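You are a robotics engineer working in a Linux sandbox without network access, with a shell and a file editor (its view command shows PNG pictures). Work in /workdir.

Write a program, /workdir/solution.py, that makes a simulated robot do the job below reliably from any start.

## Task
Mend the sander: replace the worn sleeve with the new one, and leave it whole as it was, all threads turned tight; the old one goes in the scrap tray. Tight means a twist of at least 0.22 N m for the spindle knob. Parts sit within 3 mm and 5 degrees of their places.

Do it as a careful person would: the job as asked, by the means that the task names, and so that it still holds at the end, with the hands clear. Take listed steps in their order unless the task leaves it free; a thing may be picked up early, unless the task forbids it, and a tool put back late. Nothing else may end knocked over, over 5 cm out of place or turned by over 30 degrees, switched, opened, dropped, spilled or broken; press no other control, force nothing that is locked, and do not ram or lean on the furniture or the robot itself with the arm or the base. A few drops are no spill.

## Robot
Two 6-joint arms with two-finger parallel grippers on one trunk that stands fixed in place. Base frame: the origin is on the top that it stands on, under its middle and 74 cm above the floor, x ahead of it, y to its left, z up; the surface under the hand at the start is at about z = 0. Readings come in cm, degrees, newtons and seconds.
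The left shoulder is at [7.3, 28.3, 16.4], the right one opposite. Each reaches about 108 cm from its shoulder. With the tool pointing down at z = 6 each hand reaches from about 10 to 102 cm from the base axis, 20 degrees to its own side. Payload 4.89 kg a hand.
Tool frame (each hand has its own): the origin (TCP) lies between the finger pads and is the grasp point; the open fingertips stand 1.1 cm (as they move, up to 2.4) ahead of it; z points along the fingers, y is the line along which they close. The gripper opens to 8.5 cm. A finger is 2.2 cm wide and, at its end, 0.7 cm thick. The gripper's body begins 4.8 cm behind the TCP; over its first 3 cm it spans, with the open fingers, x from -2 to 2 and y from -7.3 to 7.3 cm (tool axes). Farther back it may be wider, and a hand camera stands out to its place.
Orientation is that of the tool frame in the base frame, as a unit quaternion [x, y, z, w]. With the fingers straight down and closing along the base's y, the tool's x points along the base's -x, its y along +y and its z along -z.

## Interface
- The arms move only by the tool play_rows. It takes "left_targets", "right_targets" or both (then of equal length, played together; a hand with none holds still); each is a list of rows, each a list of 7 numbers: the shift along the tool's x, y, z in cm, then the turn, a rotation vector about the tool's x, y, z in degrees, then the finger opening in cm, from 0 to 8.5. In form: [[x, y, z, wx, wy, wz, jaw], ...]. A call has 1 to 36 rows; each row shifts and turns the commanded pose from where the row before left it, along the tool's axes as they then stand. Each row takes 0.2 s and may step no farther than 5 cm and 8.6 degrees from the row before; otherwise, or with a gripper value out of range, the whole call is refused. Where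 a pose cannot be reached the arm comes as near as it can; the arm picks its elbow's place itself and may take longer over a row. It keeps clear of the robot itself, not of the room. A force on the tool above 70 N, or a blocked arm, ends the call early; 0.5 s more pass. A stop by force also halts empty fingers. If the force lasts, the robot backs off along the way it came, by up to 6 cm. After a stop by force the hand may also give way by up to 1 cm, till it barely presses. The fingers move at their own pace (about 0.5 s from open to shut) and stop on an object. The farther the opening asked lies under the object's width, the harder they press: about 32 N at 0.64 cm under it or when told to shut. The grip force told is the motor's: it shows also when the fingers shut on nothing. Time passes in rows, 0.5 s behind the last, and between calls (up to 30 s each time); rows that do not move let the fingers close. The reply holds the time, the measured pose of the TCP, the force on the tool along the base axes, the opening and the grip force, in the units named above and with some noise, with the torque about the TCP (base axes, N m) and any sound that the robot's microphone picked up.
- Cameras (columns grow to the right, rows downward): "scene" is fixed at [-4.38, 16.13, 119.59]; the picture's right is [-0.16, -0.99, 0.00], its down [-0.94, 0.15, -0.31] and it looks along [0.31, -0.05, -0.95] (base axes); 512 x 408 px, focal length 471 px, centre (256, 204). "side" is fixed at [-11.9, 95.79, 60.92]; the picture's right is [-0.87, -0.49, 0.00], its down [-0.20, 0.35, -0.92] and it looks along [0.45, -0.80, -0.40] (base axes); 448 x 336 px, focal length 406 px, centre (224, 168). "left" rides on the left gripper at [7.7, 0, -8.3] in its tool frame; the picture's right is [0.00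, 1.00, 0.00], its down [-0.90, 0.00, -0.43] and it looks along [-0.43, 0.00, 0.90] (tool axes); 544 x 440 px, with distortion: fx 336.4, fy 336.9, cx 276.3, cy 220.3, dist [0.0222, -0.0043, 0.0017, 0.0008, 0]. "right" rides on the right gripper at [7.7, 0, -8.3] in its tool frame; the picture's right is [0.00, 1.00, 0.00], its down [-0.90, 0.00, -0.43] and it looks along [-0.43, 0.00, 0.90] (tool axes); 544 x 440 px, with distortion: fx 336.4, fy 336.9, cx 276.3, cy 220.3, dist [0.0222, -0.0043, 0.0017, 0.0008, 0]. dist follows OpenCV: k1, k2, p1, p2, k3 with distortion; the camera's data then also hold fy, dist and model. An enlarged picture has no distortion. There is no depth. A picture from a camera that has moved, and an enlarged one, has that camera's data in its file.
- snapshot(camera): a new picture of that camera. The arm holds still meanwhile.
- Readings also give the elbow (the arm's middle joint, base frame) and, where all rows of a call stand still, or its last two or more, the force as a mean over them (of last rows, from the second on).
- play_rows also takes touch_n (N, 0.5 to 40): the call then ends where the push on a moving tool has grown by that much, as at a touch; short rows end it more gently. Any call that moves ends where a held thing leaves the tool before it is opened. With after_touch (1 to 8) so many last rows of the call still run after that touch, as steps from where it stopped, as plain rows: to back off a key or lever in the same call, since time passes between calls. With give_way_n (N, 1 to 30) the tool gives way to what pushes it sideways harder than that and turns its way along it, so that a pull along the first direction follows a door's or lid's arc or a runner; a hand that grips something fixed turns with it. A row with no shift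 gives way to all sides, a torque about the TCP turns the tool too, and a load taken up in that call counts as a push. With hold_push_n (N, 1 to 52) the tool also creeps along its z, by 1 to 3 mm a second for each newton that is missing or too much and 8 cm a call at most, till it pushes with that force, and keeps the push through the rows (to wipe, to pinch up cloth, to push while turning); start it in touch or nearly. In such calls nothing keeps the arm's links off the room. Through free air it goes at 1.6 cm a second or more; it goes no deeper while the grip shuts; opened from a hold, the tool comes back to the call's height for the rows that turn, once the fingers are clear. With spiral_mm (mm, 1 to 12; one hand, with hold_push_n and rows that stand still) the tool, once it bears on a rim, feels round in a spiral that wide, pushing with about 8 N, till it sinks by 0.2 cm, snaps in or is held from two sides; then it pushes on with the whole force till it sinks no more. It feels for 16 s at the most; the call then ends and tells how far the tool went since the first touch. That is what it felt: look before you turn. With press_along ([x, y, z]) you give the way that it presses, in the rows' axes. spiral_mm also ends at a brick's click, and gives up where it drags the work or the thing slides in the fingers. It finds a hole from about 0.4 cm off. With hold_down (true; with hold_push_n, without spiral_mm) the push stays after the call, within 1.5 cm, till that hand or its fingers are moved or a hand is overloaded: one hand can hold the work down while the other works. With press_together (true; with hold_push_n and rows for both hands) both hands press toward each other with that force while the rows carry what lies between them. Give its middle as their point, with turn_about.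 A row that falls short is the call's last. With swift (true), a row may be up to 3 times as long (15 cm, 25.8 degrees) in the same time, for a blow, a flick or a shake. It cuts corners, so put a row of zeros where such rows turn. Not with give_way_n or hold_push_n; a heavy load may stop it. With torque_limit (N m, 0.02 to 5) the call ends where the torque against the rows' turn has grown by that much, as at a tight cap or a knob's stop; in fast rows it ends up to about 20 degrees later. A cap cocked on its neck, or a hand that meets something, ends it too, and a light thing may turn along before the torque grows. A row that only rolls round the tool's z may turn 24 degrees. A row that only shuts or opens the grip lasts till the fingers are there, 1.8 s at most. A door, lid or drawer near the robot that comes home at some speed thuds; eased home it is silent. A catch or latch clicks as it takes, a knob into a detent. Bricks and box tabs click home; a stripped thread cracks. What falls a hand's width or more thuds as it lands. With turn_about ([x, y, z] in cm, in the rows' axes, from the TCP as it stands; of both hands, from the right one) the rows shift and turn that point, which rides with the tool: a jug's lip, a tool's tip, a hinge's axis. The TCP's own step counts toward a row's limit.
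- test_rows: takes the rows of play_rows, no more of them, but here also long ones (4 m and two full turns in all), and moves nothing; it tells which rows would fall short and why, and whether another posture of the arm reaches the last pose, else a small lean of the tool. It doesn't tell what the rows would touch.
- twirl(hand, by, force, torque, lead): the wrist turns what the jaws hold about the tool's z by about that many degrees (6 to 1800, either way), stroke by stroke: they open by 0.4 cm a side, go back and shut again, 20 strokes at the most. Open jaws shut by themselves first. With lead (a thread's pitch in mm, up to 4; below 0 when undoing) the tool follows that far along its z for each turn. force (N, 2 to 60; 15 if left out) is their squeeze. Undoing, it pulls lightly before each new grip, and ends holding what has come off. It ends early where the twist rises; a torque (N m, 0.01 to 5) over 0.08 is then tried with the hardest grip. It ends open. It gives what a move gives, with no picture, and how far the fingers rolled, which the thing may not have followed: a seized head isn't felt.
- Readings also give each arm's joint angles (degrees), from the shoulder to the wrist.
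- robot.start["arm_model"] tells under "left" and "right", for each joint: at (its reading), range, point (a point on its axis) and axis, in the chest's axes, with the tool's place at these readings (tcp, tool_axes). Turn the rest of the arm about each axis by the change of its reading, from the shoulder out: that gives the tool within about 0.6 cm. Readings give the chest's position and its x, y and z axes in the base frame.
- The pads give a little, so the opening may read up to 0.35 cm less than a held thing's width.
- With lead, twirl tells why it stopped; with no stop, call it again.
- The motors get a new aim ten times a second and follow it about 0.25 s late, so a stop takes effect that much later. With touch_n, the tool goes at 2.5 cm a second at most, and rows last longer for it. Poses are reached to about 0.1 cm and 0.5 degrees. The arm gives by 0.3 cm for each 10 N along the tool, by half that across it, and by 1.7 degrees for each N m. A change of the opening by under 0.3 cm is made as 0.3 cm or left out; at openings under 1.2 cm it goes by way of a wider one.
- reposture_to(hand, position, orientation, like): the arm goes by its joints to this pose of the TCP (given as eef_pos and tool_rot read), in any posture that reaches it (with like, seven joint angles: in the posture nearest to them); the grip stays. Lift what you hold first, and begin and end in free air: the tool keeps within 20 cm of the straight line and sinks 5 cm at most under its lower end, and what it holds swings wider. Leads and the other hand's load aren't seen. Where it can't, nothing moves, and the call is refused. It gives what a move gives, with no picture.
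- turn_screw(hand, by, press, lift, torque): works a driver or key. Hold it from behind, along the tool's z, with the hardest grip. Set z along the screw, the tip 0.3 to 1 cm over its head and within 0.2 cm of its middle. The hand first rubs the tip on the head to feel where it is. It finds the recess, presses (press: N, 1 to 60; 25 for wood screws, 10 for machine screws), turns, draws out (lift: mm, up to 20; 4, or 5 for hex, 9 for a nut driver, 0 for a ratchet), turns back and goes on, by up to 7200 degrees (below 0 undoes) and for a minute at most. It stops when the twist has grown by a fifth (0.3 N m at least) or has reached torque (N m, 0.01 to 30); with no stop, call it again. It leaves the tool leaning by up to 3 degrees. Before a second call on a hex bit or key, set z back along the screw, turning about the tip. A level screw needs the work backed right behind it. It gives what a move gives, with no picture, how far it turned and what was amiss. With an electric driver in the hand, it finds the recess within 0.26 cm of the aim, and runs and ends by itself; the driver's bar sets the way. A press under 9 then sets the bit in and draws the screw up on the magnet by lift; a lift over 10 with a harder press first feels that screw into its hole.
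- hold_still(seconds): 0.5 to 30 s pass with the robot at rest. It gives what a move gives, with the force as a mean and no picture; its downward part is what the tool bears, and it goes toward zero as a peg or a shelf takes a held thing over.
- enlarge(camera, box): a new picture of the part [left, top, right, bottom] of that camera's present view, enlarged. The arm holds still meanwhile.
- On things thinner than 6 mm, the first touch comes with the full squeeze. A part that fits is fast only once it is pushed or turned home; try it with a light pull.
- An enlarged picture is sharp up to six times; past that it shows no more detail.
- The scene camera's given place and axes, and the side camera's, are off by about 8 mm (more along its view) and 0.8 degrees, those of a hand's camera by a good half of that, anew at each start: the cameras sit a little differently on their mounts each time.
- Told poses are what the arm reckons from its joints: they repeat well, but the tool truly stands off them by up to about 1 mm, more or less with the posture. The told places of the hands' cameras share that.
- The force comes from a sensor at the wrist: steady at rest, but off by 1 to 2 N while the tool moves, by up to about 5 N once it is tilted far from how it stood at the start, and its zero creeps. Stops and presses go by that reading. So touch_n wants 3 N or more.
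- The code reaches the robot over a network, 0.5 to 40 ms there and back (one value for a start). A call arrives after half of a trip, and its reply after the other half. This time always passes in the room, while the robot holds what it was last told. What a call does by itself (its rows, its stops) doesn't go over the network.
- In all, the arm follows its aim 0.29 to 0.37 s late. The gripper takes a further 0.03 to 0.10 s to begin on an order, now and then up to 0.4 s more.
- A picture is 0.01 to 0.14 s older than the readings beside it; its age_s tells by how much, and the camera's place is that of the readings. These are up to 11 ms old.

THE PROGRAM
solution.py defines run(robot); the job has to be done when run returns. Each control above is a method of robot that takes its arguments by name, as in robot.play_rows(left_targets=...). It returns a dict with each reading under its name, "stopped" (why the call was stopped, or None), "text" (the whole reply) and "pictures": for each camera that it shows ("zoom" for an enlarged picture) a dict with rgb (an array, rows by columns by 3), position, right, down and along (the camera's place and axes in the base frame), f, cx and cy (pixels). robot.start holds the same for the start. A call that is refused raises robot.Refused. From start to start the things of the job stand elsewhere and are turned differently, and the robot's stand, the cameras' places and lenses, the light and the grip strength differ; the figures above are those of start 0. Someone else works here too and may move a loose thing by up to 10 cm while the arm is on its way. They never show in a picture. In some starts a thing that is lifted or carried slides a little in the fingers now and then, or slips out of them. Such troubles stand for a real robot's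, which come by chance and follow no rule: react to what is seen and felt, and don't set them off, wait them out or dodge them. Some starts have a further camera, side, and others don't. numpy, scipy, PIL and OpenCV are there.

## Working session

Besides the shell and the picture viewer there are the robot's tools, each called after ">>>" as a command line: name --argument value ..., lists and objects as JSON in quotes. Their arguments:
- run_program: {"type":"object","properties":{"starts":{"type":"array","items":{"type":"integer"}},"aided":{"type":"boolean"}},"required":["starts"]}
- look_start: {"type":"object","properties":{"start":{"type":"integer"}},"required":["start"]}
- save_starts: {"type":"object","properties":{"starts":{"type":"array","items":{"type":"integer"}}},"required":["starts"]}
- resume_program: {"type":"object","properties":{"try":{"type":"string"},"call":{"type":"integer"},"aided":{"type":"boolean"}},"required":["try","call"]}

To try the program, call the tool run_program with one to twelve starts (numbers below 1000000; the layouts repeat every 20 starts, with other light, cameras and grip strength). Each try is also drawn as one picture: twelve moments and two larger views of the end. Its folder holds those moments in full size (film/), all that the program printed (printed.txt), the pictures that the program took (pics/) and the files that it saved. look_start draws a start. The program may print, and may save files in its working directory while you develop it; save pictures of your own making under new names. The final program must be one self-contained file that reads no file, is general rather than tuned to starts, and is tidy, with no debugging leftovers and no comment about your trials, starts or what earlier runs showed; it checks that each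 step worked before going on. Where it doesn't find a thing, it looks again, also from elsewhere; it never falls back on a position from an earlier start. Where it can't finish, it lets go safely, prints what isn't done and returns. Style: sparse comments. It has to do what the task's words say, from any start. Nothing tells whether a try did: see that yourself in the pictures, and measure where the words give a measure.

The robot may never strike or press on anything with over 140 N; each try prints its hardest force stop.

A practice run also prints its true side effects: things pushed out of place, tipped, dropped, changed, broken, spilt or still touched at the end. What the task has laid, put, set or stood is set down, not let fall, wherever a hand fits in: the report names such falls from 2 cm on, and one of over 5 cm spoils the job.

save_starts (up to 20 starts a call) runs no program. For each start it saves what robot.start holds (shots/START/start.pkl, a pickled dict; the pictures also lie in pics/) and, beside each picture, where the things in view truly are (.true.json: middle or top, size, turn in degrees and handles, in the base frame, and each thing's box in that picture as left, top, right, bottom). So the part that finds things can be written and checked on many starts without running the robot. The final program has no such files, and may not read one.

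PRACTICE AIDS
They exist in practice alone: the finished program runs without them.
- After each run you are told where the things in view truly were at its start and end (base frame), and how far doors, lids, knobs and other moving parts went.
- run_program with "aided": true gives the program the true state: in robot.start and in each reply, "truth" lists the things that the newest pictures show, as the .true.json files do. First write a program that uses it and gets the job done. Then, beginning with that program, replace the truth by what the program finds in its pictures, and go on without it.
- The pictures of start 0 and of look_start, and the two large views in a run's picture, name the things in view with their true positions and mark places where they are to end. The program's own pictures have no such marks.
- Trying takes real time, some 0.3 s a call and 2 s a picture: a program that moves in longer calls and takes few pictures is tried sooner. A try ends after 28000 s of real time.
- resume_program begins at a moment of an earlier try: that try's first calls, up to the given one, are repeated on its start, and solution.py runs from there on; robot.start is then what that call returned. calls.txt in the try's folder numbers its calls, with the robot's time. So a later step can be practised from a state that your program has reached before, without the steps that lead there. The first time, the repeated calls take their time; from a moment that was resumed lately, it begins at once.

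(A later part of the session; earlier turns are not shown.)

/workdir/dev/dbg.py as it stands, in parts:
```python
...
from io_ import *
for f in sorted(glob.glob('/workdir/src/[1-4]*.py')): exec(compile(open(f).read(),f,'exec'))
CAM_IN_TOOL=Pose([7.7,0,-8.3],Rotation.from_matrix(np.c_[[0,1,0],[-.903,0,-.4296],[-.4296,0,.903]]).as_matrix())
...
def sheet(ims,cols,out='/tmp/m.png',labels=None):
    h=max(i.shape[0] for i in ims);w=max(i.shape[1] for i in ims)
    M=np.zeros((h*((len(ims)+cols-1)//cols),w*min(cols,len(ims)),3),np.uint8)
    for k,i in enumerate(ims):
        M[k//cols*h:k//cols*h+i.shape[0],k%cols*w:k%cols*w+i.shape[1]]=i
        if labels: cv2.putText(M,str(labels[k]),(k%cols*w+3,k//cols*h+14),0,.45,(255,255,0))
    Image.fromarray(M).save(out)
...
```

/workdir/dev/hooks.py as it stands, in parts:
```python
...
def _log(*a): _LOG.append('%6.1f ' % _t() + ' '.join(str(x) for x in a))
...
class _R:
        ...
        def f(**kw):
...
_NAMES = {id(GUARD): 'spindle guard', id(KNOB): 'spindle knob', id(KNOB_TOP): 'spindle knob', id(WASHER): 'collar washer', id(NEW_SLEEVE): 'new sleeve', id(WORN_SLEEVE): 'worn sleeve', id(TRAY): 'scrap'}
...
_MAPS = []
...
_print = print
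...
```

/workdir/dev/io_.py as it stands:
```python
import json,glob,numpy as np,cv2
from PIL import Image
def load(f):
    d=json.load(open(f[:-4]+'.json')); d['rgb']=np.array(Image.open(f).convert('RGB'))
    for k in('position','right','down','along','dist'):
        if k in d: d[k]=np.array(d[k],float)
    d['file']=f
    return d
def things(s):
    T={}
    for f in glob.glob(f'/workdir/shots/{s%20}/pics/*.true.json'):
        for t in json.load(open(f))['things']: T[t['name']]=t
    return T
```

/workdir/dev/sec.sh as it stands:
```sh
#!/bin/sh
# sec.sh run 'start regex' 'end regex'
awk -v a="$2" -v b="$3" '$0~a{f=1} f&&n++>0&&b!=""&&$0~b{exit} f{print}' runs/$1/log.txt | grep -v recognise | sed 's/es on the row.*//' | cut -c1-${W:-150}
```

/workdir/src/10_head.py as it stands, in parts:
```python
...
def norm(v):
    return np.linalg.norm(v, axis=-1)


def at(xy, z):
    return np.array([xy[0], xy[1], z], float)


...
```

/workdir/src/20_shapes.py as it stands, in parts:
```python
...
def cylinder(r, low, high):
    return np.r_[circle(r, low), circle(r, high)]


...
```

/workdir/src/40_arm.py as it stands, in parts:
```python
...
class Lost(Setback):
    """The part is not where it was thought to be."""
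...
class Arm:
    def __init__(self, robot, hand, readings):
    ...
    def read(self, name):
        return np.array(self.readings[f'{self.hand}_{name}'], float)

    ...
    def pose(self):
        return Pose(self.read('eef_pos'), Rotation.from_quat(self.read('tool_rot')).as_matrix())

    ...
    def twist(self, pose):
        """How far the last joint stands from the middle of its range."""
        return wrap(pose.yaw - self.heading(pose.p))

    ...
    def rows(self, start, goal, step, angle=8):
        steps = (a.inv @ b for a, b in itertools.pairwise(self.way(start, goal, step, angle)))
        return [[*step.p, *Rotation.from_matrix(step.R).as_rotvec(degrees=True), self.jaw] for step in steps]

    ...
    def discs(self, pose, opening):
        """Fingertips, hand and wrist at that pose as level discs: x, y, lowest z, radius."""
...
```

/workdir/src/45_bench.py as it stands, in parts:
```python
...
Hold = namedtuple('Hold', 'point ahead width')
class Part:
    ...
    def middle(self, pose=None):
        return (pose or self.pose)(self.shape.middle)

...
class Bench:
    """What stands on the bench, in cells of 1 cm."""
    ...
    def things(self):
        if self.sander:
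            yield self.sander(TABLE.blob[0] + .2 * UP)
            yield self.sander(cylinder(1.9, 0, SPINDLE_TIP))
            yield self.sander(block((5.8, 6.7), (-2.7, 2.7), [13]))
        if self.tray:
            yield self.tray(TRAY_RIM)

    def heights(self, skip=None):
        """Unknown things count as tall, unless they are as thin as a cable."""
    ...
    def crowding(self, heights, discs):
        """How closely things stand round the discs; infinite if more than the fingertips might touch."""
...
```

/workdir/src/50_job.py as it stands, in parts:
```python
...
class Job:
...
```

```bash
cd /workdir && W=260 dev/sec.sh 017_start20 '> scrap' 'PRINT' | head -30; echo; grep -n "fingers are empty" -B12 runs/017_start22/log.txt | cut -c1-200; echo; W=230 dev/sec.sh 017_start25 'slipped' '' | grep -v "fit examine" | head -70
```

```text
 253.8 > scrap left

465- 414.8   fit confirm worn sleeve v440 sup 0.66 [36.98 21.92  0.11] y119.0 t0.2 d [-0.01 -0.    0.02] ERR [-0.01  0.11  0.11] tilt 0
466- 416.0    #441 l n1  p[37.03, 21.91, 7.9] F[0.1, 0.7, -0.5] M0.010 op4.28 g8.2  
467- 416.0   fit inspect worn sleeve v442 sup 0.70 [36.99 21.95  0.06] y118.9 t0.4 d [ 0.01  0.03 -0.05] ERR [0.02 0.14 0.06] tilt 0
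468- 417.1    #443 l n2  p[37.0, 21.92, 9.85] F[0.0, 0.0, -1.3] M0.000 op4.28 g7.7  
469- 417.1   fit inspect worn sleeve v444 sup 0.67 [37.01 21.99  2.01] y119.0 t0.2 d [ 0.05  0.03 -0.01] ERR [0.03 0.18 0.11] tilt 0
470- 417.1 > scrap left
471- 417.1 PRINT worn sleeve: the tray is out of reach; trying again
472- 417.1 > put_back left
473- 417.1 > free_place left
474- 417.1 < free_place [37. 22.  0.] y120.0 t0.0
475- 417.1 > set_down left [37. 22.  0.] y120.0 t0.0 pitch -180
476- 418.5    #447 l n1  p[36.99, 21.93, 10.9] F[0.8, 0.6, -1.0] M0.010 op4.32 g0.1  
477: 418.5 PRINT worn sleeve: the fingers are empty; trying again

  72.7 PRINT guard: it slipped out of the fingers; trying again
  73.8    #62 r n1  p[31.81, -28.92, 21.92] F[0.0, 0.3, 0.2] M0.010 op3.88 g0.0  
  75.4    #63 r n4  p[31.8, -28.96, 26.9] F[-0.5, 0.4, 0.0] M0.000 op3.88 g0.1  
  75.4 > search guard [ 31.99 -29.04  13.93]
  75.4 > examine guard [ 31.99 -29.04   7.79]
  76.8    #65 r n3  p[31.8, -28.95, 38.76] F[-0.2, 0.5, -0.1] M-0.020 op3.88 g0.0  
  79.7    #66 r n11  p[30.57, -32.86, 38.77] F[0.1, 0.3, 0.1] M-0.010 op3.88 g0.1  
  83.5    #69 r n12  p[35.76, -30.49, 38.76] F[-0.4, 0.0, 0.6] M-0.010 op3.88 g0.1  
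  83.5 < examine False
  87.2    #72 r n12  p[30.25, -33.73, 38.72] F[0.0, 0.4, 0.6] M0.000 op3.88 g0.0  
  88.2    #73 r n1  p[30.24, -33.75, 37.99] F[-0.1, 0.4, 0.9] M0.000 op3.88 g0.0  
  88.2 > examine guard [ 18.86 -26.56   3.59]
  90.3    #76 r n4  p[18.0, -30.53, 38.05] F[0.2, 0.3, -0.2] M-0.010 op3.88 g0.0  
  91.3    #77 r n1  p[18.1, -30.53, 34.51] F[-0.2, 0.1, 0.6] M-0.010 op3.88 g0.1  
  95.1    #80 r n12  p[22.89, -27.33, 34.51] F[-0.3, 0.0, -0.3] M-0.010 op3.88 g0.1  
  95.1 < examine True
  97.6    #83 r n4  p[22.8, -27.31, 47.96] F[-0.4, 0.3, 0.3] M-0.030 op3.88 g0.0  
 101.1    #84 r n14  p[38.03, -44.09, 48.05] F[-0.7, 0.5, 0.7] M0.010 op3.88 g0.0  
 101.1 > study_sander left
 104.8    #86 l n14  p[28.26, -8.94, 48.08] F[-0.1, 0.3, -0.8] M-0.020 op8.5 g0.1  
 106.5    #87 l n5  p[28.4, -8.86, 28.98] F[-0.7, -0.2, -0.2] M0.010 op8.5 g0.0  
 107.9    #91 l n2  p[28.42, -8.91, 32.96] F[-0.7, 0.1, -0.6] M-0.020 op8.5 g0.0  
 111.2    #92 l n13  p[28.4, -8.91, 32.94] F[-0.2, -0.3, -0.8] M-0.030 op8.5 g0.0  
 114.8    #96 l n13  p[28.38, -8.91, 32.97] F[0.2, -0.4, -0.2] M0.000 op8.5 g0.0  
 115.7    #97 l n1  p[28.41, -8.95, 29.05] F[-0.2, 0.4, 0.0] M0.010 op8.5 g0.1  
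 116.8    #101 l n1  p[28.39, -8.92, 32.92] F[0.0, 0.0, -0.2] M-0.020 op8.5 g0.1  
 120.2    #102 l n13  p[28.38, -8.94, 33.06] F[0.7, 0.1, -0.8] M-0.020 op8.5 g0.1  
 120.2   fit study_sander sander v88 sup 0.96 [28.27 -9.07  0.  ] y-0.1 t0.0 d [-0.09 -0.14  0.  ] mount [-0.29 -0.06  0.16] [-0.47 -0.18 -0.02]
 120.2   fit study_sander sander v88 sup 0.87 [28.27 -9.08  0.  ] y-0.2 t0.0 d [-0.   -0.01  0.  ] mount [-0.29 -0.07  0.21] [-0.46 -0.18  0.02]
 120.2 PRINT Not done: take the guard off and what follows (the guard is out of reach).
 122.3    #106 l n4  p[28.37, -8.97, 47.98] F[-0.3, 0.9, -0.5] M-0.010 op8.5 g0.1  
 126.7    #107 l n18  p[38.13, 44.08, 48.14] F[0.1, 0.0, -0.6] M0.000 op8.5 g0.1  
```

```bash
cd /workdir && tail -4 runs/017_start22/log.txt | cut -c1-150; for r in runs/015_start{26,27,30,32,34,35} runs/017_start{20,22,33}; do echo -n "$r: "; grep -oh "op\(3\.9\|4\.[0-3]\)[0-9]* g[0-9.]*" $r/log.txt | awk '{split($2,a,"g"); k=$1 "/" int(a[2]/3)*3; c[k]++} END{for(k in c) printf "%s:%d ",k,c[k]}' | tr ' ' '\n' | sort | tr '\n' ' '; echo; done
```

```text
 418.5 PRINT worn sleeve: the fingers are empty; trying again
 418.5 PRINT Not done: scrap the worn sleeve and what follows (the worn sleeve could not be handled).
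 421.2    #449 l n10  p[36.93, 21.84, 47.95] F[0.1, 0.3, -1.9] M0.000 op4.28 g10.2  
 423.3    #450 l n6  p[37.99, 44.05, 48.12] F[0.2, 0.4, -0.5] M0.020 op4.28 g9.4  
runs/015_start26: op4.21/0:21 op4.21/9:2 op4.24/0:8 op4.24/6:10 op4.24/9:11 op4.37/0:6 op4.39/0:24 
runs/015_start27: op4.2/0:22 op4.2/3:1 op4.2/6:2 op4.23/0:2 op4.23/3:8 op4.23/6:10 op4.35/0:7 
runs/015_start30: op4.2/0:25 op4.25/0:2 op4.28/6:33 op4.28/9:1 
runs/015_start32: op4.21/0:6 op4.23/0:17 op4.28/6:5 op4.28/9:18 op4.37/0:9 op4.39/0:10 
runs/015_start34: op4.14/0:6 op4.22/0:17 op4.22/6:9 op4.22/9:6 op4.26/9:13 op4.37/0:12 
runs/015_start35: op4.22/0:18 op4.25/0:7 op4.25/3:11 op4.25/6:8 op4.37/0:1 
runs/017_start20: op4.2/6:30 op4.23/6:11 op4.29/6:37 op4.29/9:3 
runs/017_start22: op4.28/6:43 op4.28/9:18 op4.32/0:1 op4.39/0:9 
runs/017_start33: op4.22/9:8 op4.26/12:16 op4.29/12:2 op4.29/15:1 
```

```bash
cd /workdir && cat > dev/ed.py <<'EOF'
def sub(path, a, b):
    path = '/workdir/src/' + {'H': '10_head.py', 'S': '20_shapes.py', 'V': '30_vision.py', 'A': '40_arm.py', 'B': '45_bench.py', 'J': '50_job.py', 'K': '../dev/hooks.py'}[path]
    s = open(path).read(); assert s.count(a) == 1, (path, a, s.count(a)); open(path, 'w').write(s.replace(a, b))
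EOF
PYTHONPATH=dev python3 - <<'EOF'
from ed import sub
sub('A','''    def back_off(self''','''    def grips(self, width):
        return max(width - .5, self.jaw + .1) < self.read('opening') < width + .45

    def back_off(self''')
sub('J',"if arm.read('opening') < part.hold.width - .5 or arm.read('grasp_force') < 1:","if not arm.grips(part.hold.width):")
sub('J',"if abs(arm.read('opening') - part.hold.width) > .45 or arm.read('grasp_force') < 2:","if not arm.grips(part.hold.width):")
sub('J',"(3.8, .8, 4.15)","(3.8, .8, 4.25)")
sub('J',"Hold((0, 0, 7.8), 0, 4.15)","Hold((0, 0, 7.8), 0, 4.25)")
sub('J',"Bench(self.parts)","Bench(self.parts, [arm.base for arm in self.arms])")
sub('B','''    def __init__(self, parts):
        self.parts, self.sander, self.tray = parts, None, None
''','''    def __init__(self, parts, bases):
        self.parts, self.sander, self.tray = parts, None, None
        self.bases = [cylinder(7, 0, 12) + at(base, 0) for base in bases]
''')
sub('B','''        self.explained = np.zeros(self.CELLS, bool)
''','''        self.explained = np.any([norm(self.xy - base) < 21 for base in bases], 0)
''')
sub('B','''    def things(self):
''','''    def things(self):
        yield from self.bases
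''')
sub('K',"_MAPS = []\n","""_MAPS = []
_roomiest = Job.roomiest
def _roomiest2(s, arm, poses, part, most=np.inf, **k):
    o = _roomiest(s, arm, poses, part, most, **k)
    if most == np.inf:
        _MAPS.append(s.bench.heights(skip=part))
        _log('  roomiest', arm.hand, part.name, len(poses), 'map', len(_MAPS) - 1, o and 'yaw %.0f pitch %.0f twist %.0f crowd %.1f' % (o.yaw, o.pitch, arm.twist(o), s.bench.crowding(_MAPS[-1], arm.discs(o, part.opened))))
    return o
Job.roomiest = _roomiest2
""")
EOF
cat > dev/x_slip.py <<'EOF'

# ======== experiment: let a chosen part fall out of the fingers on a chosen carry
_PLAN = [('guard', 0), ('knob', 0), ('washer', 0), ('worn sleeve', 0), ('new sleeve', 0), ('washer', 1), ('knob', 1), ('guard', 1)]
_S = dict(todo=[], left=None, picks={})
_pick = Job.pick
def _pick2(job, part, arms):
    _S['left'] = None
    arm = _pick(job, part, arms)
    back = int(job.new.seated)
    if (part.name, back) in _S['todo'] and not part.askew:
        _S['todo'].remove((part.name, back)); _S['left'] = _rng.uniform(0.5, 38)
    return arm
Job.pick = _pick2
_play = Arm.play
def _play2(arm, rows, **limits):
    if arm.held and _S['left'] is not None and not arm.held.seated:
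        for k, r in enumerate(rows):
            _S['left'] -= norm(r[:3])
            if _S['left'] < 0:
                _S['left'] = None
                tail = [list(r) for r in (rows[k:k + 2] + [[0] * 7] * 2)[:2]]
                for r in tail: r[6] = min(8.5, arm.held.hold.width + 1)
                try: _play(arm, rows[:k] + tail)
                except Lost: pass
                _play(arm, [[0] * 6 + [arm.jaw]])
                _log('DROP', arm.held.name, 'at', arm.pose.p)
                raise Lost('injected drop at %s' % (arm.pose @ arm.grip).p.round())
    return _play(arm, rows, **limits)
Arm.play = _play2
_search = Job.search
def _search2(job, part, near, views=()):
    try: _search(job, part, near, views)
    finally:
        t = _T.get(_NAMES[id(part.shape)])
        if not views: _print('   ', part.name, 'true', t and (t['centre'], t['tilt']), 'found', part.pose and (part.middle().round(1), round(part.pose.tilt)), 'seated' * part.seated)
Job.search = _search2
_run2 = run
def run(robot):
    global _rng
    _rng = np.random.default_rng(int(abs(robot.start['right_eef_pos'][0] * 100) + robot.start['pictures']['left']['rgb'].sum()))
    _S['todo'] = [_PLAN[i] for i in _rng.permutation(8)[:_N_DROPS]]
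    _run2(robot)
_N_DROPS = 3
EOF
./build.sh dev/hooks.py dev/x_slip.py
```

```text
1513 solution.py
```

>>> run_program --starts '[1,2,3,4,5,6]' --aided true

```text
start 1: the program ran to its end; ended at 646 s after 619 calls; force stops 0; side effects: none; picture: runs/018_start1/film.png
truly, at the start (base frame, cm): new sleeve middle [38.7, -21.4, 3.8], turned -102.0 degrees; collar washer middle [28.2, -4.0, 19.7], turned -90.0 degrees; spindle guard middle [30.9, -4.0, 19.0], turned -90.0 degrees; worn sleeve middle [28.2, -4.0, 15.2], turned -90.0 degrees; scrap top [30.2, 21.0, 0.4], turned -87.0 degrees; leaflet middle [52.5, 33.8, 13.3], turned -97.0 degrees; scrap tray middle [30.2, 21.0, 1.5], turned -87.0 degrees
truly, at the end (base frame, cm): new sleeve middle [28.2, -4.1, 15.2], turned -135.0 degrees; collar washer middle [28.2, -4.0, 19.7], turned -99.0 degrees; spindle guard middle [30.9, -4.0, 19.0], turned -91.0 degrees; spindle knob middle [28.2, -4.0, 21.6], turned 34.0 degrees; worn sleeve middle [30.2, 21.0, 4.2], turned -9.0 degrees; scrap top [30.2, 21.0, 0.4], turned -87.0 degrees; leaflet middle [52.5, 33.8, 13.3], turned -97.0 degrees
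293s new sleeve: injected drop at [ 39. -21.  18.]; trying again
    new sleeve true ([35.9, -30.3, 2.2], 90) found (array([ 36. , -30.2,   2.4]), 88) 
    knob true ([27.9, -23.1, 1.2], 0) found (array([ 27.8, -23. ,   1.2]), 2) 
    washer true ([36.0, -36.1, 0.7], 0) found (array([ 36. , -36. ,  -0.4]), 180) 
    new sleeve true ([43.0, -22.1, 3.8], 180) found (array([ 43. , -22. ,   3.8]), 0) 
408s washer: it has moved; trying again
    washer true ([36.0, -36.1, 0.7], 0) found (array([ 36. , -36. ,   0.7]), 0) 
    knob true ([27.9, -23.1, 1.2], 0) found (array([ 27.9, -23. ,   1.3]), 2) 
596s guard: injected drop at [38. -4. 15.]; trying again
    guard true ([48.6, -5.1, 7.8], 0) found (array([48.5, -5.1,  7.8]), 0) 
640s The sander is mended.

start 2: the program ran to its end; ended at 626 s after 609 calls; force stops 0; side effects: none; picture: runs/018_start2/film.png
truly, at the start (base frame, cm): new sleeve middle [19.3, -21.0, 3.8], turned 95.0 degrees; collar washer middle [23.2, 6.0, 19.7], turned -90.0 degrees; spindle guard middle [25.9, 6.0, 19.0], turned -90.0 degrees; spindle knob middle [23.2, 6.0, 21.6], turned -90.0 degrees; worn sleeve middle [23.2, 6.0, 15.2], turned -90.0 degrees; scrap top [25.2, 31.0, 0.4], turned -87.0 degrees; leaflet middle [53.8, 45.9, 13.3], turned -88.0 degrees
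truly, at the end (base frame, cm): new sleeve middle [23.2, 6.0, 15.2], turned -18.0 degrees; collar washer middle [23.2, 6.0, 19.7], turned -125.0 degrees; spindle guard middle [26.0, 6.1, 19.0], turned -90.0 degrees; spindle knob middle [23.2, 6.0, 21.6], turned 100.0 degrees; worn sleeve middle [25.4, 31.0, 4.2], turned -26.0 degrees; scrap top [25.2, 31.0, 0.4], turned -87.0 degrees; leaflet middle [53.8, 45.9, 13.3], turned -88.0 degrees
203s washer: injected drop at [ 49. -11.  24.]; trying again
    washer true ([47.2, -9.0, 0.7], 0) found (array([47.3, -9. ,  0.7]), 0) 
    guard true ([33.0, -14.0, 7.8], 0) found (array([ 33.1, -14. ,   7.7]), 0) 
    knob true ([43.0, 3.0, 1.2], 0) found (array([43.1,  3. ,  1.1]), 1) 
304s worn sleeve: injected drop at [24. 21. 24.]; trying again
    worn sleeve true ([24.2, 16.8, 15.0], 0) found (array([24.2, 16.8, 15.1]), 0) 
364s new sleeve: injected drop at [ 19. -21.  16.]; trying again
    new sleeve true ([14.0, -17.7, 2.1], 90) found (array([ 14.2, -17.8,   2.1]), 90) 
    new sleeve true None found (array([ 35.1, -32.1,   3.8]), 0) 
620s The sander is mended.

start 3: the program ran to its end; ended at 644 s after 574 calls; force stops 0; side effects: none; picture: runs/018_start3/film.png
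truly, at the start (base frame, cm): new sleeve middle [40.6, -38.6, 3.8], turned -49.0 degrees; collar washer middle [33.2, -4.0, 19.7], turned -90.0 degrees; spindle guard middle [35.9, -4.0, 19.0], turned -90.0 degrees; spindle knob middle [33.2, -4.0, 21.6], turned -90.0 degrees; worn sleeve middle [33.2, -4.0, 15.2], turned -90.0 degrees; scrap top [35.2, 21.0, 0.4], turned -87.0 degrees; scrap tray middle [35.2, 21.0, 1.5], turned -87.0 degrees
truly, at the end (base frame, cm): rubber drum middle [33.2, -4.0, 15.2], turned -90.0 degrees; new sleeve middle [40.6, -38.6, 3.8], turned -49.0 degrees; collar washer middle [47.7, -19.6, 0.7], turned -145.0 degrees; spindle guard middle [32.9, -25.1, 7.8], turned -120.0 degrees; spindle knob middle [53.1, -7.0, 1.2], turned 41.0 degrees; worn sleeve middle [33.2, -4.0, 15.2], turned -90.0 degrees; scrap top [35.2, 21.0, 0.4], turned -87.0 degrees
 -25.1, 7.8], 0) found (array([ 33. , -25.2,   7.7]), 0) 
    knob true ([53.1, -7.0, 1.2], 0) found (array([53.1, -7. ,  1.2]), 2) 
285s washer: it has moved; trying again
    washer true ([47.7, -19.6, 0.7], 180) found (array([ 47.8, -19.6,   0.7]), 180) 
    guard true ([32.9, -25.1, 7.8], 0) found (array([ 33. , -25.1,   7.7]), 0) 
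    knob true ([53.1, -7.0, 1.2], 0) found (array([53.1, -7. ,  1.2]), 1) 
329s washer: it has moved; trying again
    washer true ([47.7, -19.6, 0.7], 180) found (array([ 47.8, -19.6,   0.7]), 180) 
    guard true ([32.9, -25.1, 7.8], 0) found (array([ 33. , -25.1,   7.7]), 1) 
    knob true ([53.1, -7.0, 1.2], 0) found (array([53.1, -7. ,  1.1]), 1) 
375s washer: it has moved; trying again
    washer true ([47.7, -19.6, 0.7], 180) found (array([ 47.8, -19.6,   0.7]), 180) 
    guard true ([32.9, -25.1, 7.8], 0) found (array([ 33. , -25.1,   7.7]), 0) 
    knob true ([53.1, -7.0, 1.2], 0) found (array([53.1, -7. ,  1.1]), 2) 
418s washer: it has moved; trying again
    washer true ([47.7, -19.6, 0.7], 180) found (array([ 47.8, -19.6,   0.6]), 180) 
    guard true ([32.9, -25.1, 7.8], 0) found (array([ 33. , -25.1,   7.6]), 0) 
    knob true ([53.1, -7.0, 1.2], 0) found (array([53.1, -7. ,  1.2]), 1) 
462s washer: it has moved; trying again
    washer true ([47.7, -19.6, 0.7], 180) found (array([ 47.8, -19.6,   0.7]), 179) 
    guard true ([32.9, -25.1, 7.8], 0) found (array([ 33. , -25.1,   7.7]), 0) 
    knob true ([53.1, -7.0, 1.2], 0) found (array([53.1, -7. ,  1.2]), 1) 
507s washer: it has moved; trying again
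    washer true ([47.7, -19.6, 0.7], 180) found (array([ 47.8, -19.6,   0.7]), 180) 
    guard true ([32.9, -25.1, 7.8], 0) found (array([ 33. , -25.1,   7.7]), 0) 
    knob true ([53.1, -7.0, 1.2], 0) found (array([53.1, -7. ,  1.2]), 2) 
550s washer: it has moved; trying again
    washer true ([47.7, -19.6, 0.7], 180) found (array([ 47.8, -19.6,   0.7]), 179) 
    guard true ([32.9, -25.1, 7.8], 0) found (array([ 33. , -25.1,   7.6]), 0) 
    knob true ([53.1, -7.0, 1.2], 0) found (array([53.1, -7. ,  1.2]), 0) 
592s washer: it has moved; trying again
    washer true ([47.7, -19.6, 0.7], 180) found (array([ 47.8, -19.6,   0.8]), 179) 
    guard true ([32.9, -25.1, 7.8], 0) found (array([ 33. , -25.1,   7.7]), 0) 
    knob true ([53.1, -7.0, 1.2], 0) found (array([53.1, -7. ,  1.2]), 2) 
638s washer: it has moved; trying again
638s Not done: take the washer off and what follows (the washer could not be handled).

start 4: the program ran to its end; ended at 1924 s after 1900 calls; force stops 7, the hardest at 124 N; side effects: none; picture: runs/018_start4/film.png
truly, at the start (base frame, cm): new sleeve middle [42.9, -13.5, 3.8], turned 4.0 degrees; collar washer middle [33.2, 11.0, 19.7], turned -90.0 degrees; spindle guard middle [35.9, 11.0, 19.0], turned -90.0 degrees; spindle knob middle [33.2, 11.0, 21.6], turned -90.0 degrees; worn sleeve middle [33.2, 11.0, 15.2], turned -90.0 degrees; scrap top [35.2, 36.0, 0.4], turned -87.0 degrees; leaflet middle [64.4, 37.5, 13.3], turned -94.0 degrees
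truly, at the end (base frame, cm): new sleeve middle [42.9, -13.5, 3.8], turned 4.0 degrees; collar washer middle [33.2, 11.0, 19.7], turned -90.0 degrees; spindle guard middle [27.9, -12.0, 7.8], turned -105.0 degrees; spindle knob middle [33.2, 11.0, 22.3], turned 74.0 degrees; worn sleeve middle [33.2, 11.0, 15.2], turned -90.0 degrees; scrap top [35.2, 36.0, 0.4], turned -87.0 degrees
189s knob: injected drop at [38.  9. 24.]; trying again
    knob true ([33.2, 11.0, 22.3], 0) found None 
440s knob: the left arm was stopped: stopped in row 1 (left hand): the force on the tool passed its limit at 99 N (the readings are from after the stop); the commanded pose is now the measured one; trying again
    knob true ([33.2, 11.0, 22.3], 0) found None 
563s knob: the left arm was stopped: stopped in row 5 (left hand): the force on the tool passed its limit at 70 N (the readings are from after the stop); the commanded pose is now the measured one; trying again
    knob true ([33.2, 11.0, 22.3], 0) found None 
704s knob: the left arm was stopped: stopped in row 1 (left hand): the force on the tool passed its limit at 76 N (the readings are from after the stop); the commanded pose is now the measured one; trying again
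    knob true ([33.2, 11.0, 22.3], 0) found None 
1041s knob: the right arm was stopped: stopped in row 17 (right hand): the force on the tool passed its limit at 124 N (the readings are from after the stop); the commanded pose is now the measured one; trying again
    knob true ([33.2, 11.0, 22.3], 0) found None 
1135s knob: the right arm was stopped: stopped in row 17 (right hand): the force on the tool passed its limit at 114 N (the readings are from after the stop); the commanded pose is now the measured one; trying again
    knob true ([33.2, 11.0, 22.3], 0) found None 
1228s knob: the right arm was stopped: stopped in row 16 (right hand): the force on the tool passed its limit at 116 N (the readings are from after the stop); the commanded pose is now the measured one; trying again
    knob true ([33.2, 11.0, 22.3], 0) found None 
1530s knob: the left arm was stopped: stopped in row 1 (left hand): the force on the tool passed its limit at 70 N (the readings are from after the stop); the commanded pose is now the measured one; trying again
    knob true ([33.2, 11.0, 22.3], 0) found None 
1917s Not done: take the knob off and what follows (the knob is nowhere to be seen).

start 5: the program ran to its end; ended at 620 s after 680 calls; force stops 0; side effects: none; picture: runs/018_start5/film.png
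truly, at the start (base frame, cm): new sleeve middle [38.8, -45.2, 3.8], turned -10.0 degrees; collar washer middle [28.2, -9.0, 19.7], turned -90.0 degrees; spindle guard middle [30.9, -9.0, 19.0], turned -90.0 degrees; spindle knob middle [28.2, -9.0, 21.6], turned -90.0 degrees; worn sleeve middle [28.2, -9.0, 15.2], turned -90.0 degrees; scrap top [30.2, 16.0, 0.4], turned -87.0 degrees; wood stain tin middle [63.7, -58.0, 5.9], turned -54.0 degrees
truly, at the end (base frame, cm): 
185s knob: injected drop at [ 40. -11.  24.]; trying again
    knob true None found None 
296s knob: the right arm has no way there; trying again
    knob true None found None 
436s knob: the right arm has no way there; trying again
    knob true None found (array([60.4, 14.9,  1.2]), 177) 
604s knob: the right arm has no way there; trying again
604s knob: the right arm has no way there; trying again
604s knob: the right arm has no way there; trying again
604s knob: the right arm has no way there; trying again
604s knob: the right arm has no way there; trying again
604s knob: the right arm has no way there; trying again
604s knob: the right arm has no way there; trying again
604s Not done: take the knob off and what follows (the knob could not be handled).

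start 6: the program ran to its end; ended at 762 s after 752 calls; force stops 2, the hardest at 70 N; side effects: none; picture: runs/018_start6/film.png
truly, at the start (base frame, cm): new sleeve middle [43.3, -22.9, 3.8], turned -113.0 degrees; collar washer middle [33.2, -4.0, 19.7], turned -90.0 degrees; spindle guard middle [35.9, -4.0, 19.0], turned -90.0 degrees; spindle knob middle [33.2, -4.0, 21.6], turned -90.0 degrees; worn sleeve middle [33.2, -4.0, 15.2], turned -90.0 degrees; scrap top [35.2, 21.0, 0.4], turned -87.0 degrees
truly, at the end (base frame, cm): rubber drum middle [33.2, -4.0, 15.2], turned -92.0 degrees; new sleeve middle [33.3, -4.0, 15.2], turned 151.0 degrees; collar washer middle [33.2, -4.0, 19.7], turned 14.0 degrees; spindle guard middle [29.0, -24.1, 7.8], turned -120.0 degrees; spindle knob middle [55.4, -2.8, 1.2], turned -108.0 degrees; worn sleeve middle [35.2, 21.0, 4.2], turned -65.0 degrees; scrap top [35.2, 21.0, 0.4], turned -87.0 degrees; leaflet middle [57.9, 30.2, 13.3], turned -78.0 degrees; scrap tray middle [35.2, 21.0, 1.5], turned -87.0 degrees
2]), 1) seated
554s new sleeve: it slipped out of the fingers; trying again
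    new sleeve true ([48.4, -26.2, 2.5], 84) found (array([ 48.4, -26.2,   2.6]), 85) 
    washer true ([37.0, -37.1, 0.7], 0) found (array([ 37. , -37.1,   0.6]), 0) 
    new sleeve true ([44.1, -24.1, 3.8], 0) found (array([ 44.1, -24.1,   3.8]), 0) 
620s new sleeve: it slipped out of the fingers; trying again
    new sleeve true ([44.1, -23.9, 3.8], 0) found (array([ 44. , -23.9,   3.8]), 0) 
    guard true ([29.0, -24.1, 7.8], 0) found (array([ 29. , -24.1,   7.9]), 1) 
    washer true ([37.0, -37.1, 0.7], 0) found (array([ 37. , -37.1,   0.6]), 0) 
728s knob: injected drop at [53. -7. 13.]; trying again
    knob true ([55.4, -2.8, 1.2], 180) found (array([55.4, -2.7,  1.3]), 179) 
743s knob: the right arm was stopped: stopped in row 6 (right hand): the force on the tool passed its limit at 70 N (the readings are from after the stop); the commanded pose is now the measured one; trying again
745s knob: the right arm was stopped: stopped in row 1 (right hand): the arm was blocked (hand on something outside); the commanded pose is now the measured one; trying again
748s knob: the right arm was stopped: stopped in row 1 (right hand): the arm was blocked (hand on something outside); the commanded pose is now the measured one; trying again
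750s knob: the right arm was stopped: stopped in row 1 (right hand): the force on the tool passed its limit at 70 N (the readings are from after the stop); the commanded pose is now the measured one; trying again
752s knob: the right arm was stopped: stopped in row 1 (right hand): the arm was blocked (hand on something outside); the commanded pose is now the measured one; trying again
755s knob: the right arm was stopped: stopped in row 1 (right hand): the arm was blocked (hand on something outside); the commanded pose is now the measured one; trying again
758s knob: the right arm was stopped: stopped in row 1 (right hand): the arm was blocked (hand on something outside); the commanded pose is now the measured one; trying again
760s knob: the right arm was stopped: stopped in row 1 (right hand): the arm was blocked (hand on something outside); the commanded pose is now the measured one; trying again
762s knob: the right arm was stopped: stopped in row 1 (right hand): the arm was blocked (hand on something outside); the commanded pose is now the measured one; trying again
762s Not done: fit the knob and what follows (the knob could not be handled).
```

```bash
cd /workdir && W=170 dev/sec.sh 018_start4 '> on_spindle' '< on_spindle' ; grep -n "PRINT.*stopped" -B5 runs/018_start4/log.txt | grep -v "fit exam" | cut -c1-130 | head -50; echo; W=170 dev/sec.sh 018_start6 'DROP knob' 'PRINT.*stopped' | grep -v "fit exam" | tail -12
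```

```text
503- 432.2    #394 l n11  p[72.95, 20.99, 49.11] F[-6.0, -0.1, -0.9] M-0.110 op8.48 g0.1  
504- 433.9    #395 l n5  p[72.95, 20.98, 31.03] F[-10.4, -0.8, 7.0] M-0.250 op8.53 g0.1  
505- 438.0    #399 l n12  p[71.89, 19.84, 30.56] F[-37.2, -21.8, -7.3] M-3.600 op8.53 g0.0  
506- 439.1    #400 l n2  p[71.01, 20.63, 31.15] F[-56.9, -30.6, -10.6] M-4.960 op8.53 g0.2  
507- 440.0    #401 l n1  p[71.43, 20.76, 31.25] F[-1.9, -1.1, 0.4] M-0.010 op8.53 g0.1  stop); the commanded pose is now the measu
508: 440.0 PRINT knob: the left arm was stopped: stopped in row 1 (left hand): the force on the tool passed its limit at 99 N (the
--
680- 549.4    #502 l n5  p[34.86, 23.01, 47.99] F[0.0, -0.4, 0.4] M0.000 op5.45 g0.1  ['stops so far: 1, the hardest at 99 N']
681- 553.3    #503 l n16  p[34.02, 28.05, 48.03] F[0.7, 0.0, 0.5] M-0.020 op5.45 g0.1  ['stops so far: 1, the hardest at 99 N']
682- 553.3 > examine knob [74.59 34.06  1.45]
683- 561.4    #506 l n11  p[74.75, 34.1, 48.03] F[-20.1, 0.8, -9.7] M-0.140 op5.45 g0.1  ['stops so far: 1, the hardest at 99 N']
684- 563.3    #507 l n5  p[74.79, 34.18, 32.17] F[-0.1, -0.1, 0.9] M0.000 op5.45 g0.1  stop); the commanded pose is now the measur
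685: 563.3 PRINT knob: the left arm was stopped: stopped in row 5 (left hand): the force on the tool passed its limit at 70 N (the
--
890- 700.4 < examine False
891- 700.4 > examine knob [74.69 34.29  1.45]
892- 703.3    #623 l n4  p[73.83, 33.85, 31.86] F[-35.4, -22.5, 0.5] M-1.730 op5.45 g0.0  ['stops so far: 2, the hardest at 99 N']
893- 704.4    #624 l n1  p[73.57, 34.27, 31.87] F[-0.8, -0.6, -0.9] M0.010 op5.45 g0.1  stop); the commanded pose is now the measu
894: 704.4 PRINT knob: the left arm was stopped: stopped in row 1 (left hand): the force on the tool passed its limit at 76 N (the
--
1395-1034.0 < examine False
1396-1034.0 > examine knob [ 78.01 -40.29   1.66]
1397-1036.6    #941 r n4  p[24.51, -1.27, 31.56] F[1.1, 0.5, -0.2] M0.010 op5.48 g0.0  ['stops so far: 3, the hardest at 99 N']
1398-1040.6    #942 r n17  p[73.26, -36.45, 31.7] F[0.8, 0.3, -0.4] M0.000 op5.45 g0.0  stop); the commanded pose is now the measu
1399:1040.6 PRINT knob: the right arm was stopped: stopped in row 17 (right hand): the force on the tool passed its limit at 124 N
--
1567-1127.9 < examine False
1568-1127.9 > examine knob [ 78.18 -40.5    1.66]
1569-1130.6    #1054 r n4  p[24.69, -1.39, 31.56] F[1.0, -0.1, 0.1] M0.000 op5.48 g0.2  ['stops so far: 4, the hardest at 124 N']
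1570-1134.6    #1055 r n17  p[73.29, -36.31, 31.59] F[-1.0, 1.3, 0.2] M0.030 op5.45 g0.0  stop); the commanded pose is now the mea
1571:1134.6 PRINT knob: the right arm was stopped: stopped in row 17 (right hand): the force on the tool passed its limit at 114 N
--
1738-1221.7 < examine False
1739-1221.7 > examine knob [ 78.22 -40.07   1.66]
1740-1224.4    #1167 r n4  p[29.91, -1.35, 31.54] F[1.0, 0.4, 0.4] M0.000 op5.48 g0.0  ['stops so far: 5, the hardest at 124 N']
1741-1228.2    #1168 r n16  p[73.2, -35.74, 31.55] F[0.9, -0.2, 0.0] M0.000 op5.48 g0.1  stop); the commanded pose is now the meas
1742:1228.2 PRINT knob: the right arm was stopped: stopped in row 16 (right hand): the force on the tool passed its limit at 116 N
--
2233-1526.0 < examine False
2234-1526.0 > examine knob [74.48 34.19  1.45]
2235-1527.9    #1482 l n1  p[70.92, 21.39, 28.5] F[0.1, -0.3, -0.6] M-0.020 op5.45 g0.0  ['stops so far: 6, the hardest at 124 N']
2236-1529.4    #1483 l n4  p[73.81, 33.9, 28.69] F[-37.3, -20.0, 1.0] M-1.690 op5.45 g0.1  ['stops so far: 6, the hardest at 124 N
2237-1530.4    #1484 l n1  p[73.75, 34.17, 28.67] F[0.0, -0.1, -0.4] M0.030 op5.45 g0.0  stop); the commanded pose is now the meas
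2238:1530.4 PRINT knob: the left arm was stopped: stopped in row 1 (left hand): the force on the tool passed its limit at 70 N (th

 727.9 PRINT knob: injected drop at [53. -7. 13.]; trying again
 729.2    #712 r n1  p[52.9, -7.14, 16.35] F[1.0, 0.0, -0.7] M0.030 op5.4 g0.0  
 730.7    #713 r n4  p[52.86, -7.14, 21.33] F[0.5, -0.1, -0.2] M0.000 op5.4 g0.0  
 730.7 > search knob [52.87 -7.12 14.31] 
 730.7 > examine knob [52.87 -7.12  1.18]
 733.1    #715 r n8  p[52.88, -6.71, 21.33] F[0.4, -0.2, -0.4] M0.000 op5.4 g0.0  
 734.1    #716 r n2  p[52.86, -6.75, 17.27] F[0.0, 0.4, 0.1] M0.020 op5.4 g0.1  
 737.9    #720 r n12  p[52.45, -7.1, 17.27] F[0.9, 0.0, -0.4] M0.020 op5.4 g0.0  
 737.9 < examine True
 737.9   roomiest right knob 432 map 28 yaw -180 pitch -42 twist 154 crowd 0.0
 737.9 > take right knob [56.41 -2.73  2.71] y-180.0 t138.0 pitch -42
 742.8    #725 r n6  p[59.08, -3.03, 17.58] F[0.9, 0.2, -0.6] M0.060 op5.4 g0.0  stop); the commanded pose is now the measured one ['the right wrist leant on something, u
```

View /workdir/runs/018_start6/film.png

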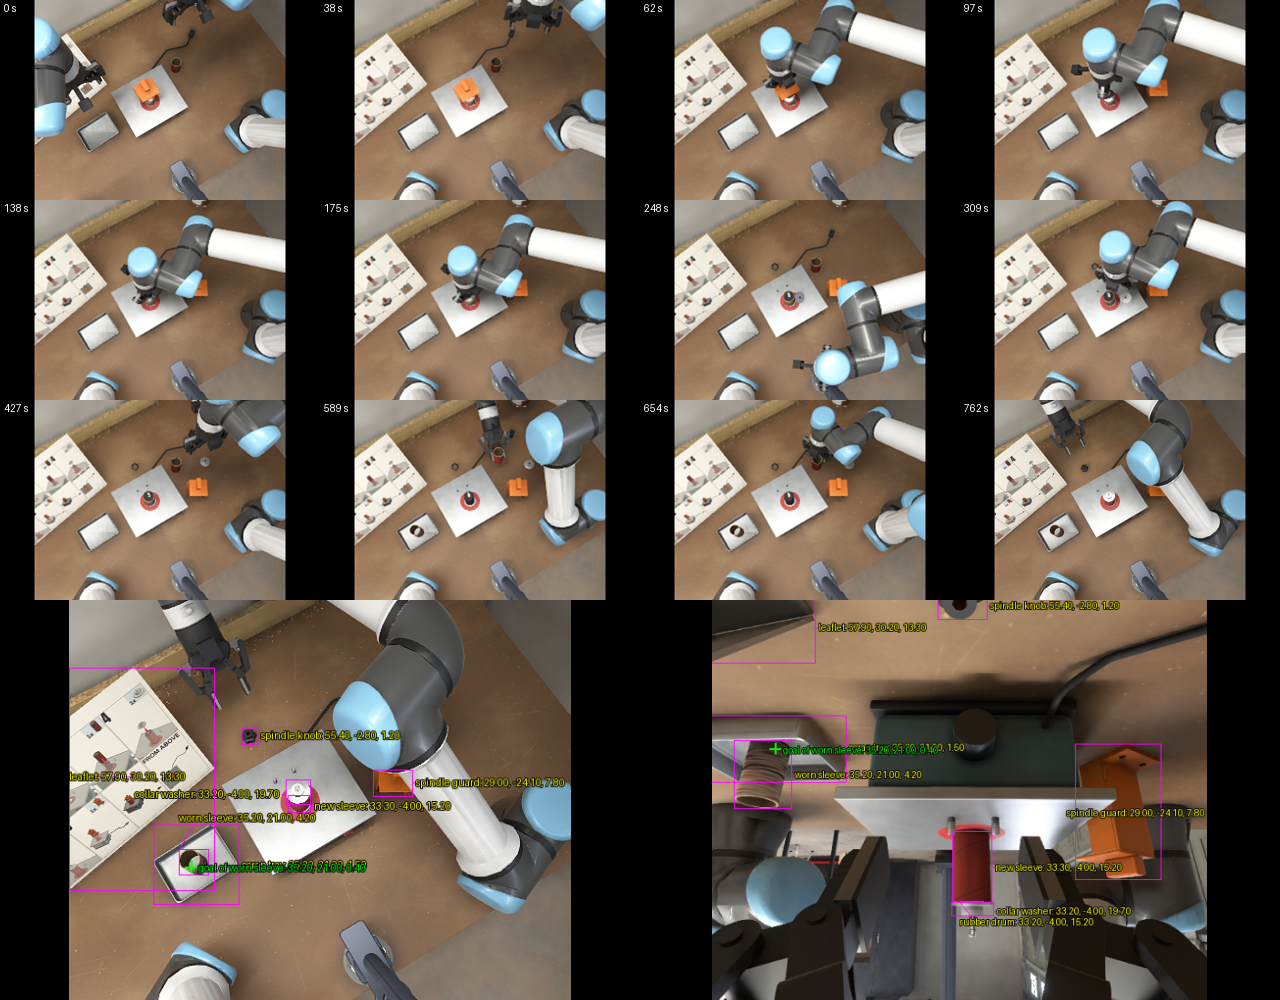

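```bash
cd /workdir && cut -c1-150 runs/018_start6/printed.txt | head -24; grep -n "PRINT.*no way" -B4 runs/018_start5/log.txt | cut -c1-330 | head -12; grep "fit confirm collar" runs/018_start3/log.txt | cut -c1-120 | head -4
cat > dev/maps.py <<'EOF'
exec(open('/workdir/dev/dbg.py').read())
ims=[];L=[]
for a in sys.argv[1:]:
    run,_,k=a.partition(':'); d=pickle.load(open(f'/workdir/runs/{run}/views.pkl','rb')); h=d['maps'][int(k or -1)]
    im=np.dstack([np.clip(h*9,0,255)]*3).astype(np.uint8); im[h==0]=(60,120,60); im[h==1.5]=(90,90,140)
    im[10::10,::2]=0; im[::2,::10]=0
    s=[f for r in d['views'] for f in r['fits'] if f[0]=='sander'][-1][3][0]
    im[int(s[0]+52),::3]=(255,0,0)
    ims.append(cv2.resize(im[::-1,::-1],None,fx=2.6,fy=2.6,interpolation=cv2.INTER_NEAREST)); L.append(a)
sheet(ims,3,labels=L)
EOF
python3 dev/maps.py 018_start{1,2,3,4,5,6} 018_start{1,2,3}:1 017_start{20,22,33}
```

```text
219s washer: injected drop at [ 35. -18.  24.]; trying again
    washer true ([32.4, -7.7, 12.5], 140) found (array([32.3, -7.7, 12.5]), 140) 
    guard true ([29.0, -24.1, 7.8], 0) found (array([ 28.9, -24.1,   7.8]), 1) 
299s washer: it slipped out of the fingers; trying again
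    washer true ([30.9, -9.9, 11.9], 180) found (array([30.9, -9.9, 12. ]), 178) 
    guard true ([29.0, -24.1, 7.8], 0) found (array([ 29. , -24.1,   7.9]), 1) 
    washer true ([39.1, -36.2, 0.7], 0) found (array([ 39. , -36.2,  -0.3]), 180) 
368s washer: it has moved; trying again
    washer true ([39.1, -36.2, 0.7], 0) found (array([ 39. , -36.2,  -0.4]), 179) 
    guard true ([29.0, -24.1, 7.8], 0) found (array([ 29. , -24.1,   7.9]), 1) 
    new sleeve true ([43.3, -22.9, 3.8], 0) found (array([ 43.3, -22.9,   3.8]), 0) 
406s washer: it has moved; trying again
    washer true ([39.1, -36.2, 0.7], 0) found (array([ 39. , -36.2,   0.6]), 0) 
    guard true ([29.0, -24.1, 7.8], 0) found (array([ 29. , -24.1,   7.8]), 1) 
    new sleeve true ([43.3, -22.9, 3.8], 0) found (array([ 43.3, -22.9,   3.8]), 0) 
496s worn sleeve: injected drop at [33. -4. 24.]; trying again
    worn sleeve true ([33.2, -4.0, 15.2], 0) found (array([33.1, -4. , 15.2]), 1) seated
554s new sleeve: it slipped out of the fingers; trying again
    new sleeve true ([48.4, -26.2, 2.5], 84) found (array([ 48.4, -26.2,   2.6]), 85) 
    washer true ([37.0, -37.1, 0.7], 0) found (array([ 37. , -37.1,   0.6]), 0) 
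    new sleeve true ([44.1, -24.1, 3.8], 0) found (array([ 44.1, -24.1,   3.8]), 0) 
620s new sleeve: it slipped out of the fingers; trying again
    new sleeve true ([44.1, -23.9, 3.8], 0) found (array([ 44. , -23.9,   3.8]), 0) 
    guard true ([29.0, -24.1, 7.8], 0) found (array([ 29. , -24.1,   7.9]), 1) 
334- 295.9    #271 cannot right hand would fall short: row 1, 2, 3, 4 (row 1: joint 3 at its end (1 is at the shoulder); short by 9.2 cm and 0.0 degrees; another posture of the arm reaches the last pose)
335- 295.9    #272 cannot right hand would fall short: row 1, 2 (row 1: joint 3 at its end (1 is at the shoulder); short by 9.3 cm and 0.0 degrees; another posture of the arm reaches the last pose)
336- 295.9    #273 cannot right hand would fall short: row 1, 2 (row 1: joint 3 at its end (1 is at the shoulder); short by 17.2 cm and 0.0 degrees; another posture of the arm reaches the last pose)
337- 295.9    #274 cannot right hand would fall short: row 1, 2, 3, 4 (row 1: joint 3 at its end (1 is at the shoulder); short by 9.2 cm and 0.0 degrees; another posture of the arm reaches the last pose)
338: 295.9 PRINT knob: the right arm has no way there; trying again
--
561- 435.7    #404 cannot right hand would fall short: row 1, 2, 3, 4 (row 1: joint 3 at its end (1 is at the shoulder); short by 2.1 cm and 0.0 degrees; another posture of the arm reaches the last pose)
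562- 435.7    #405 cannot right hand would fall short: row 1 (row 1: joint 3 at its end (1 is at the shoulder); short by 2.2 cm and 0.0 degrees; another posture of the arm reaches the last pose)
563- 435.7    #406 cannot right hand would fall short: row 1, 2 (row 1: joint 3 at its end (1 is at the shoulder); short by 10.3 cm and 0.0 degrees; another posture of the arm reaches the last pose)
564- 435.7    #407 cannot right hand would fall short: row 1, 2, 3, 4 (row 1: joint 3 at its end (1 is at the shoulder); short by 2.1 cm and 0.0 degrees; another posture of the arm reaches the last pose)
565: 435.7 PRINT knob: the right arm has no way there; trying again
--
 280.3   fit confirm collar washer v251 sup 0.93 [ 47.67 -19.56   1.38] y1.9 t179.7 d [-0.14  0.03  0.01] ERR [-0.03  0.
 284.6   fit confirm collar washer v255 sup 0.00 [ 47.67 -19.56   1.38] y1.9 t179.7 d [0. 0. 0.] ERR [-0.03  0.04 -0.02]
 322.5   fit confirm collar washer v286 sup 0.91 [ 47.71 -19.58   1.37] y1.7 t179.6 d [-0.11  0.01 -0.03] ERR [ 0.01  0.
 329.4   fit confirm collar washer v293 sup 0.00 [ 47.71 -19.58   1.37] y1.7 t179.6 d [0. 0. 0.] ERR [ 0.01  0.02 -0.03]
```

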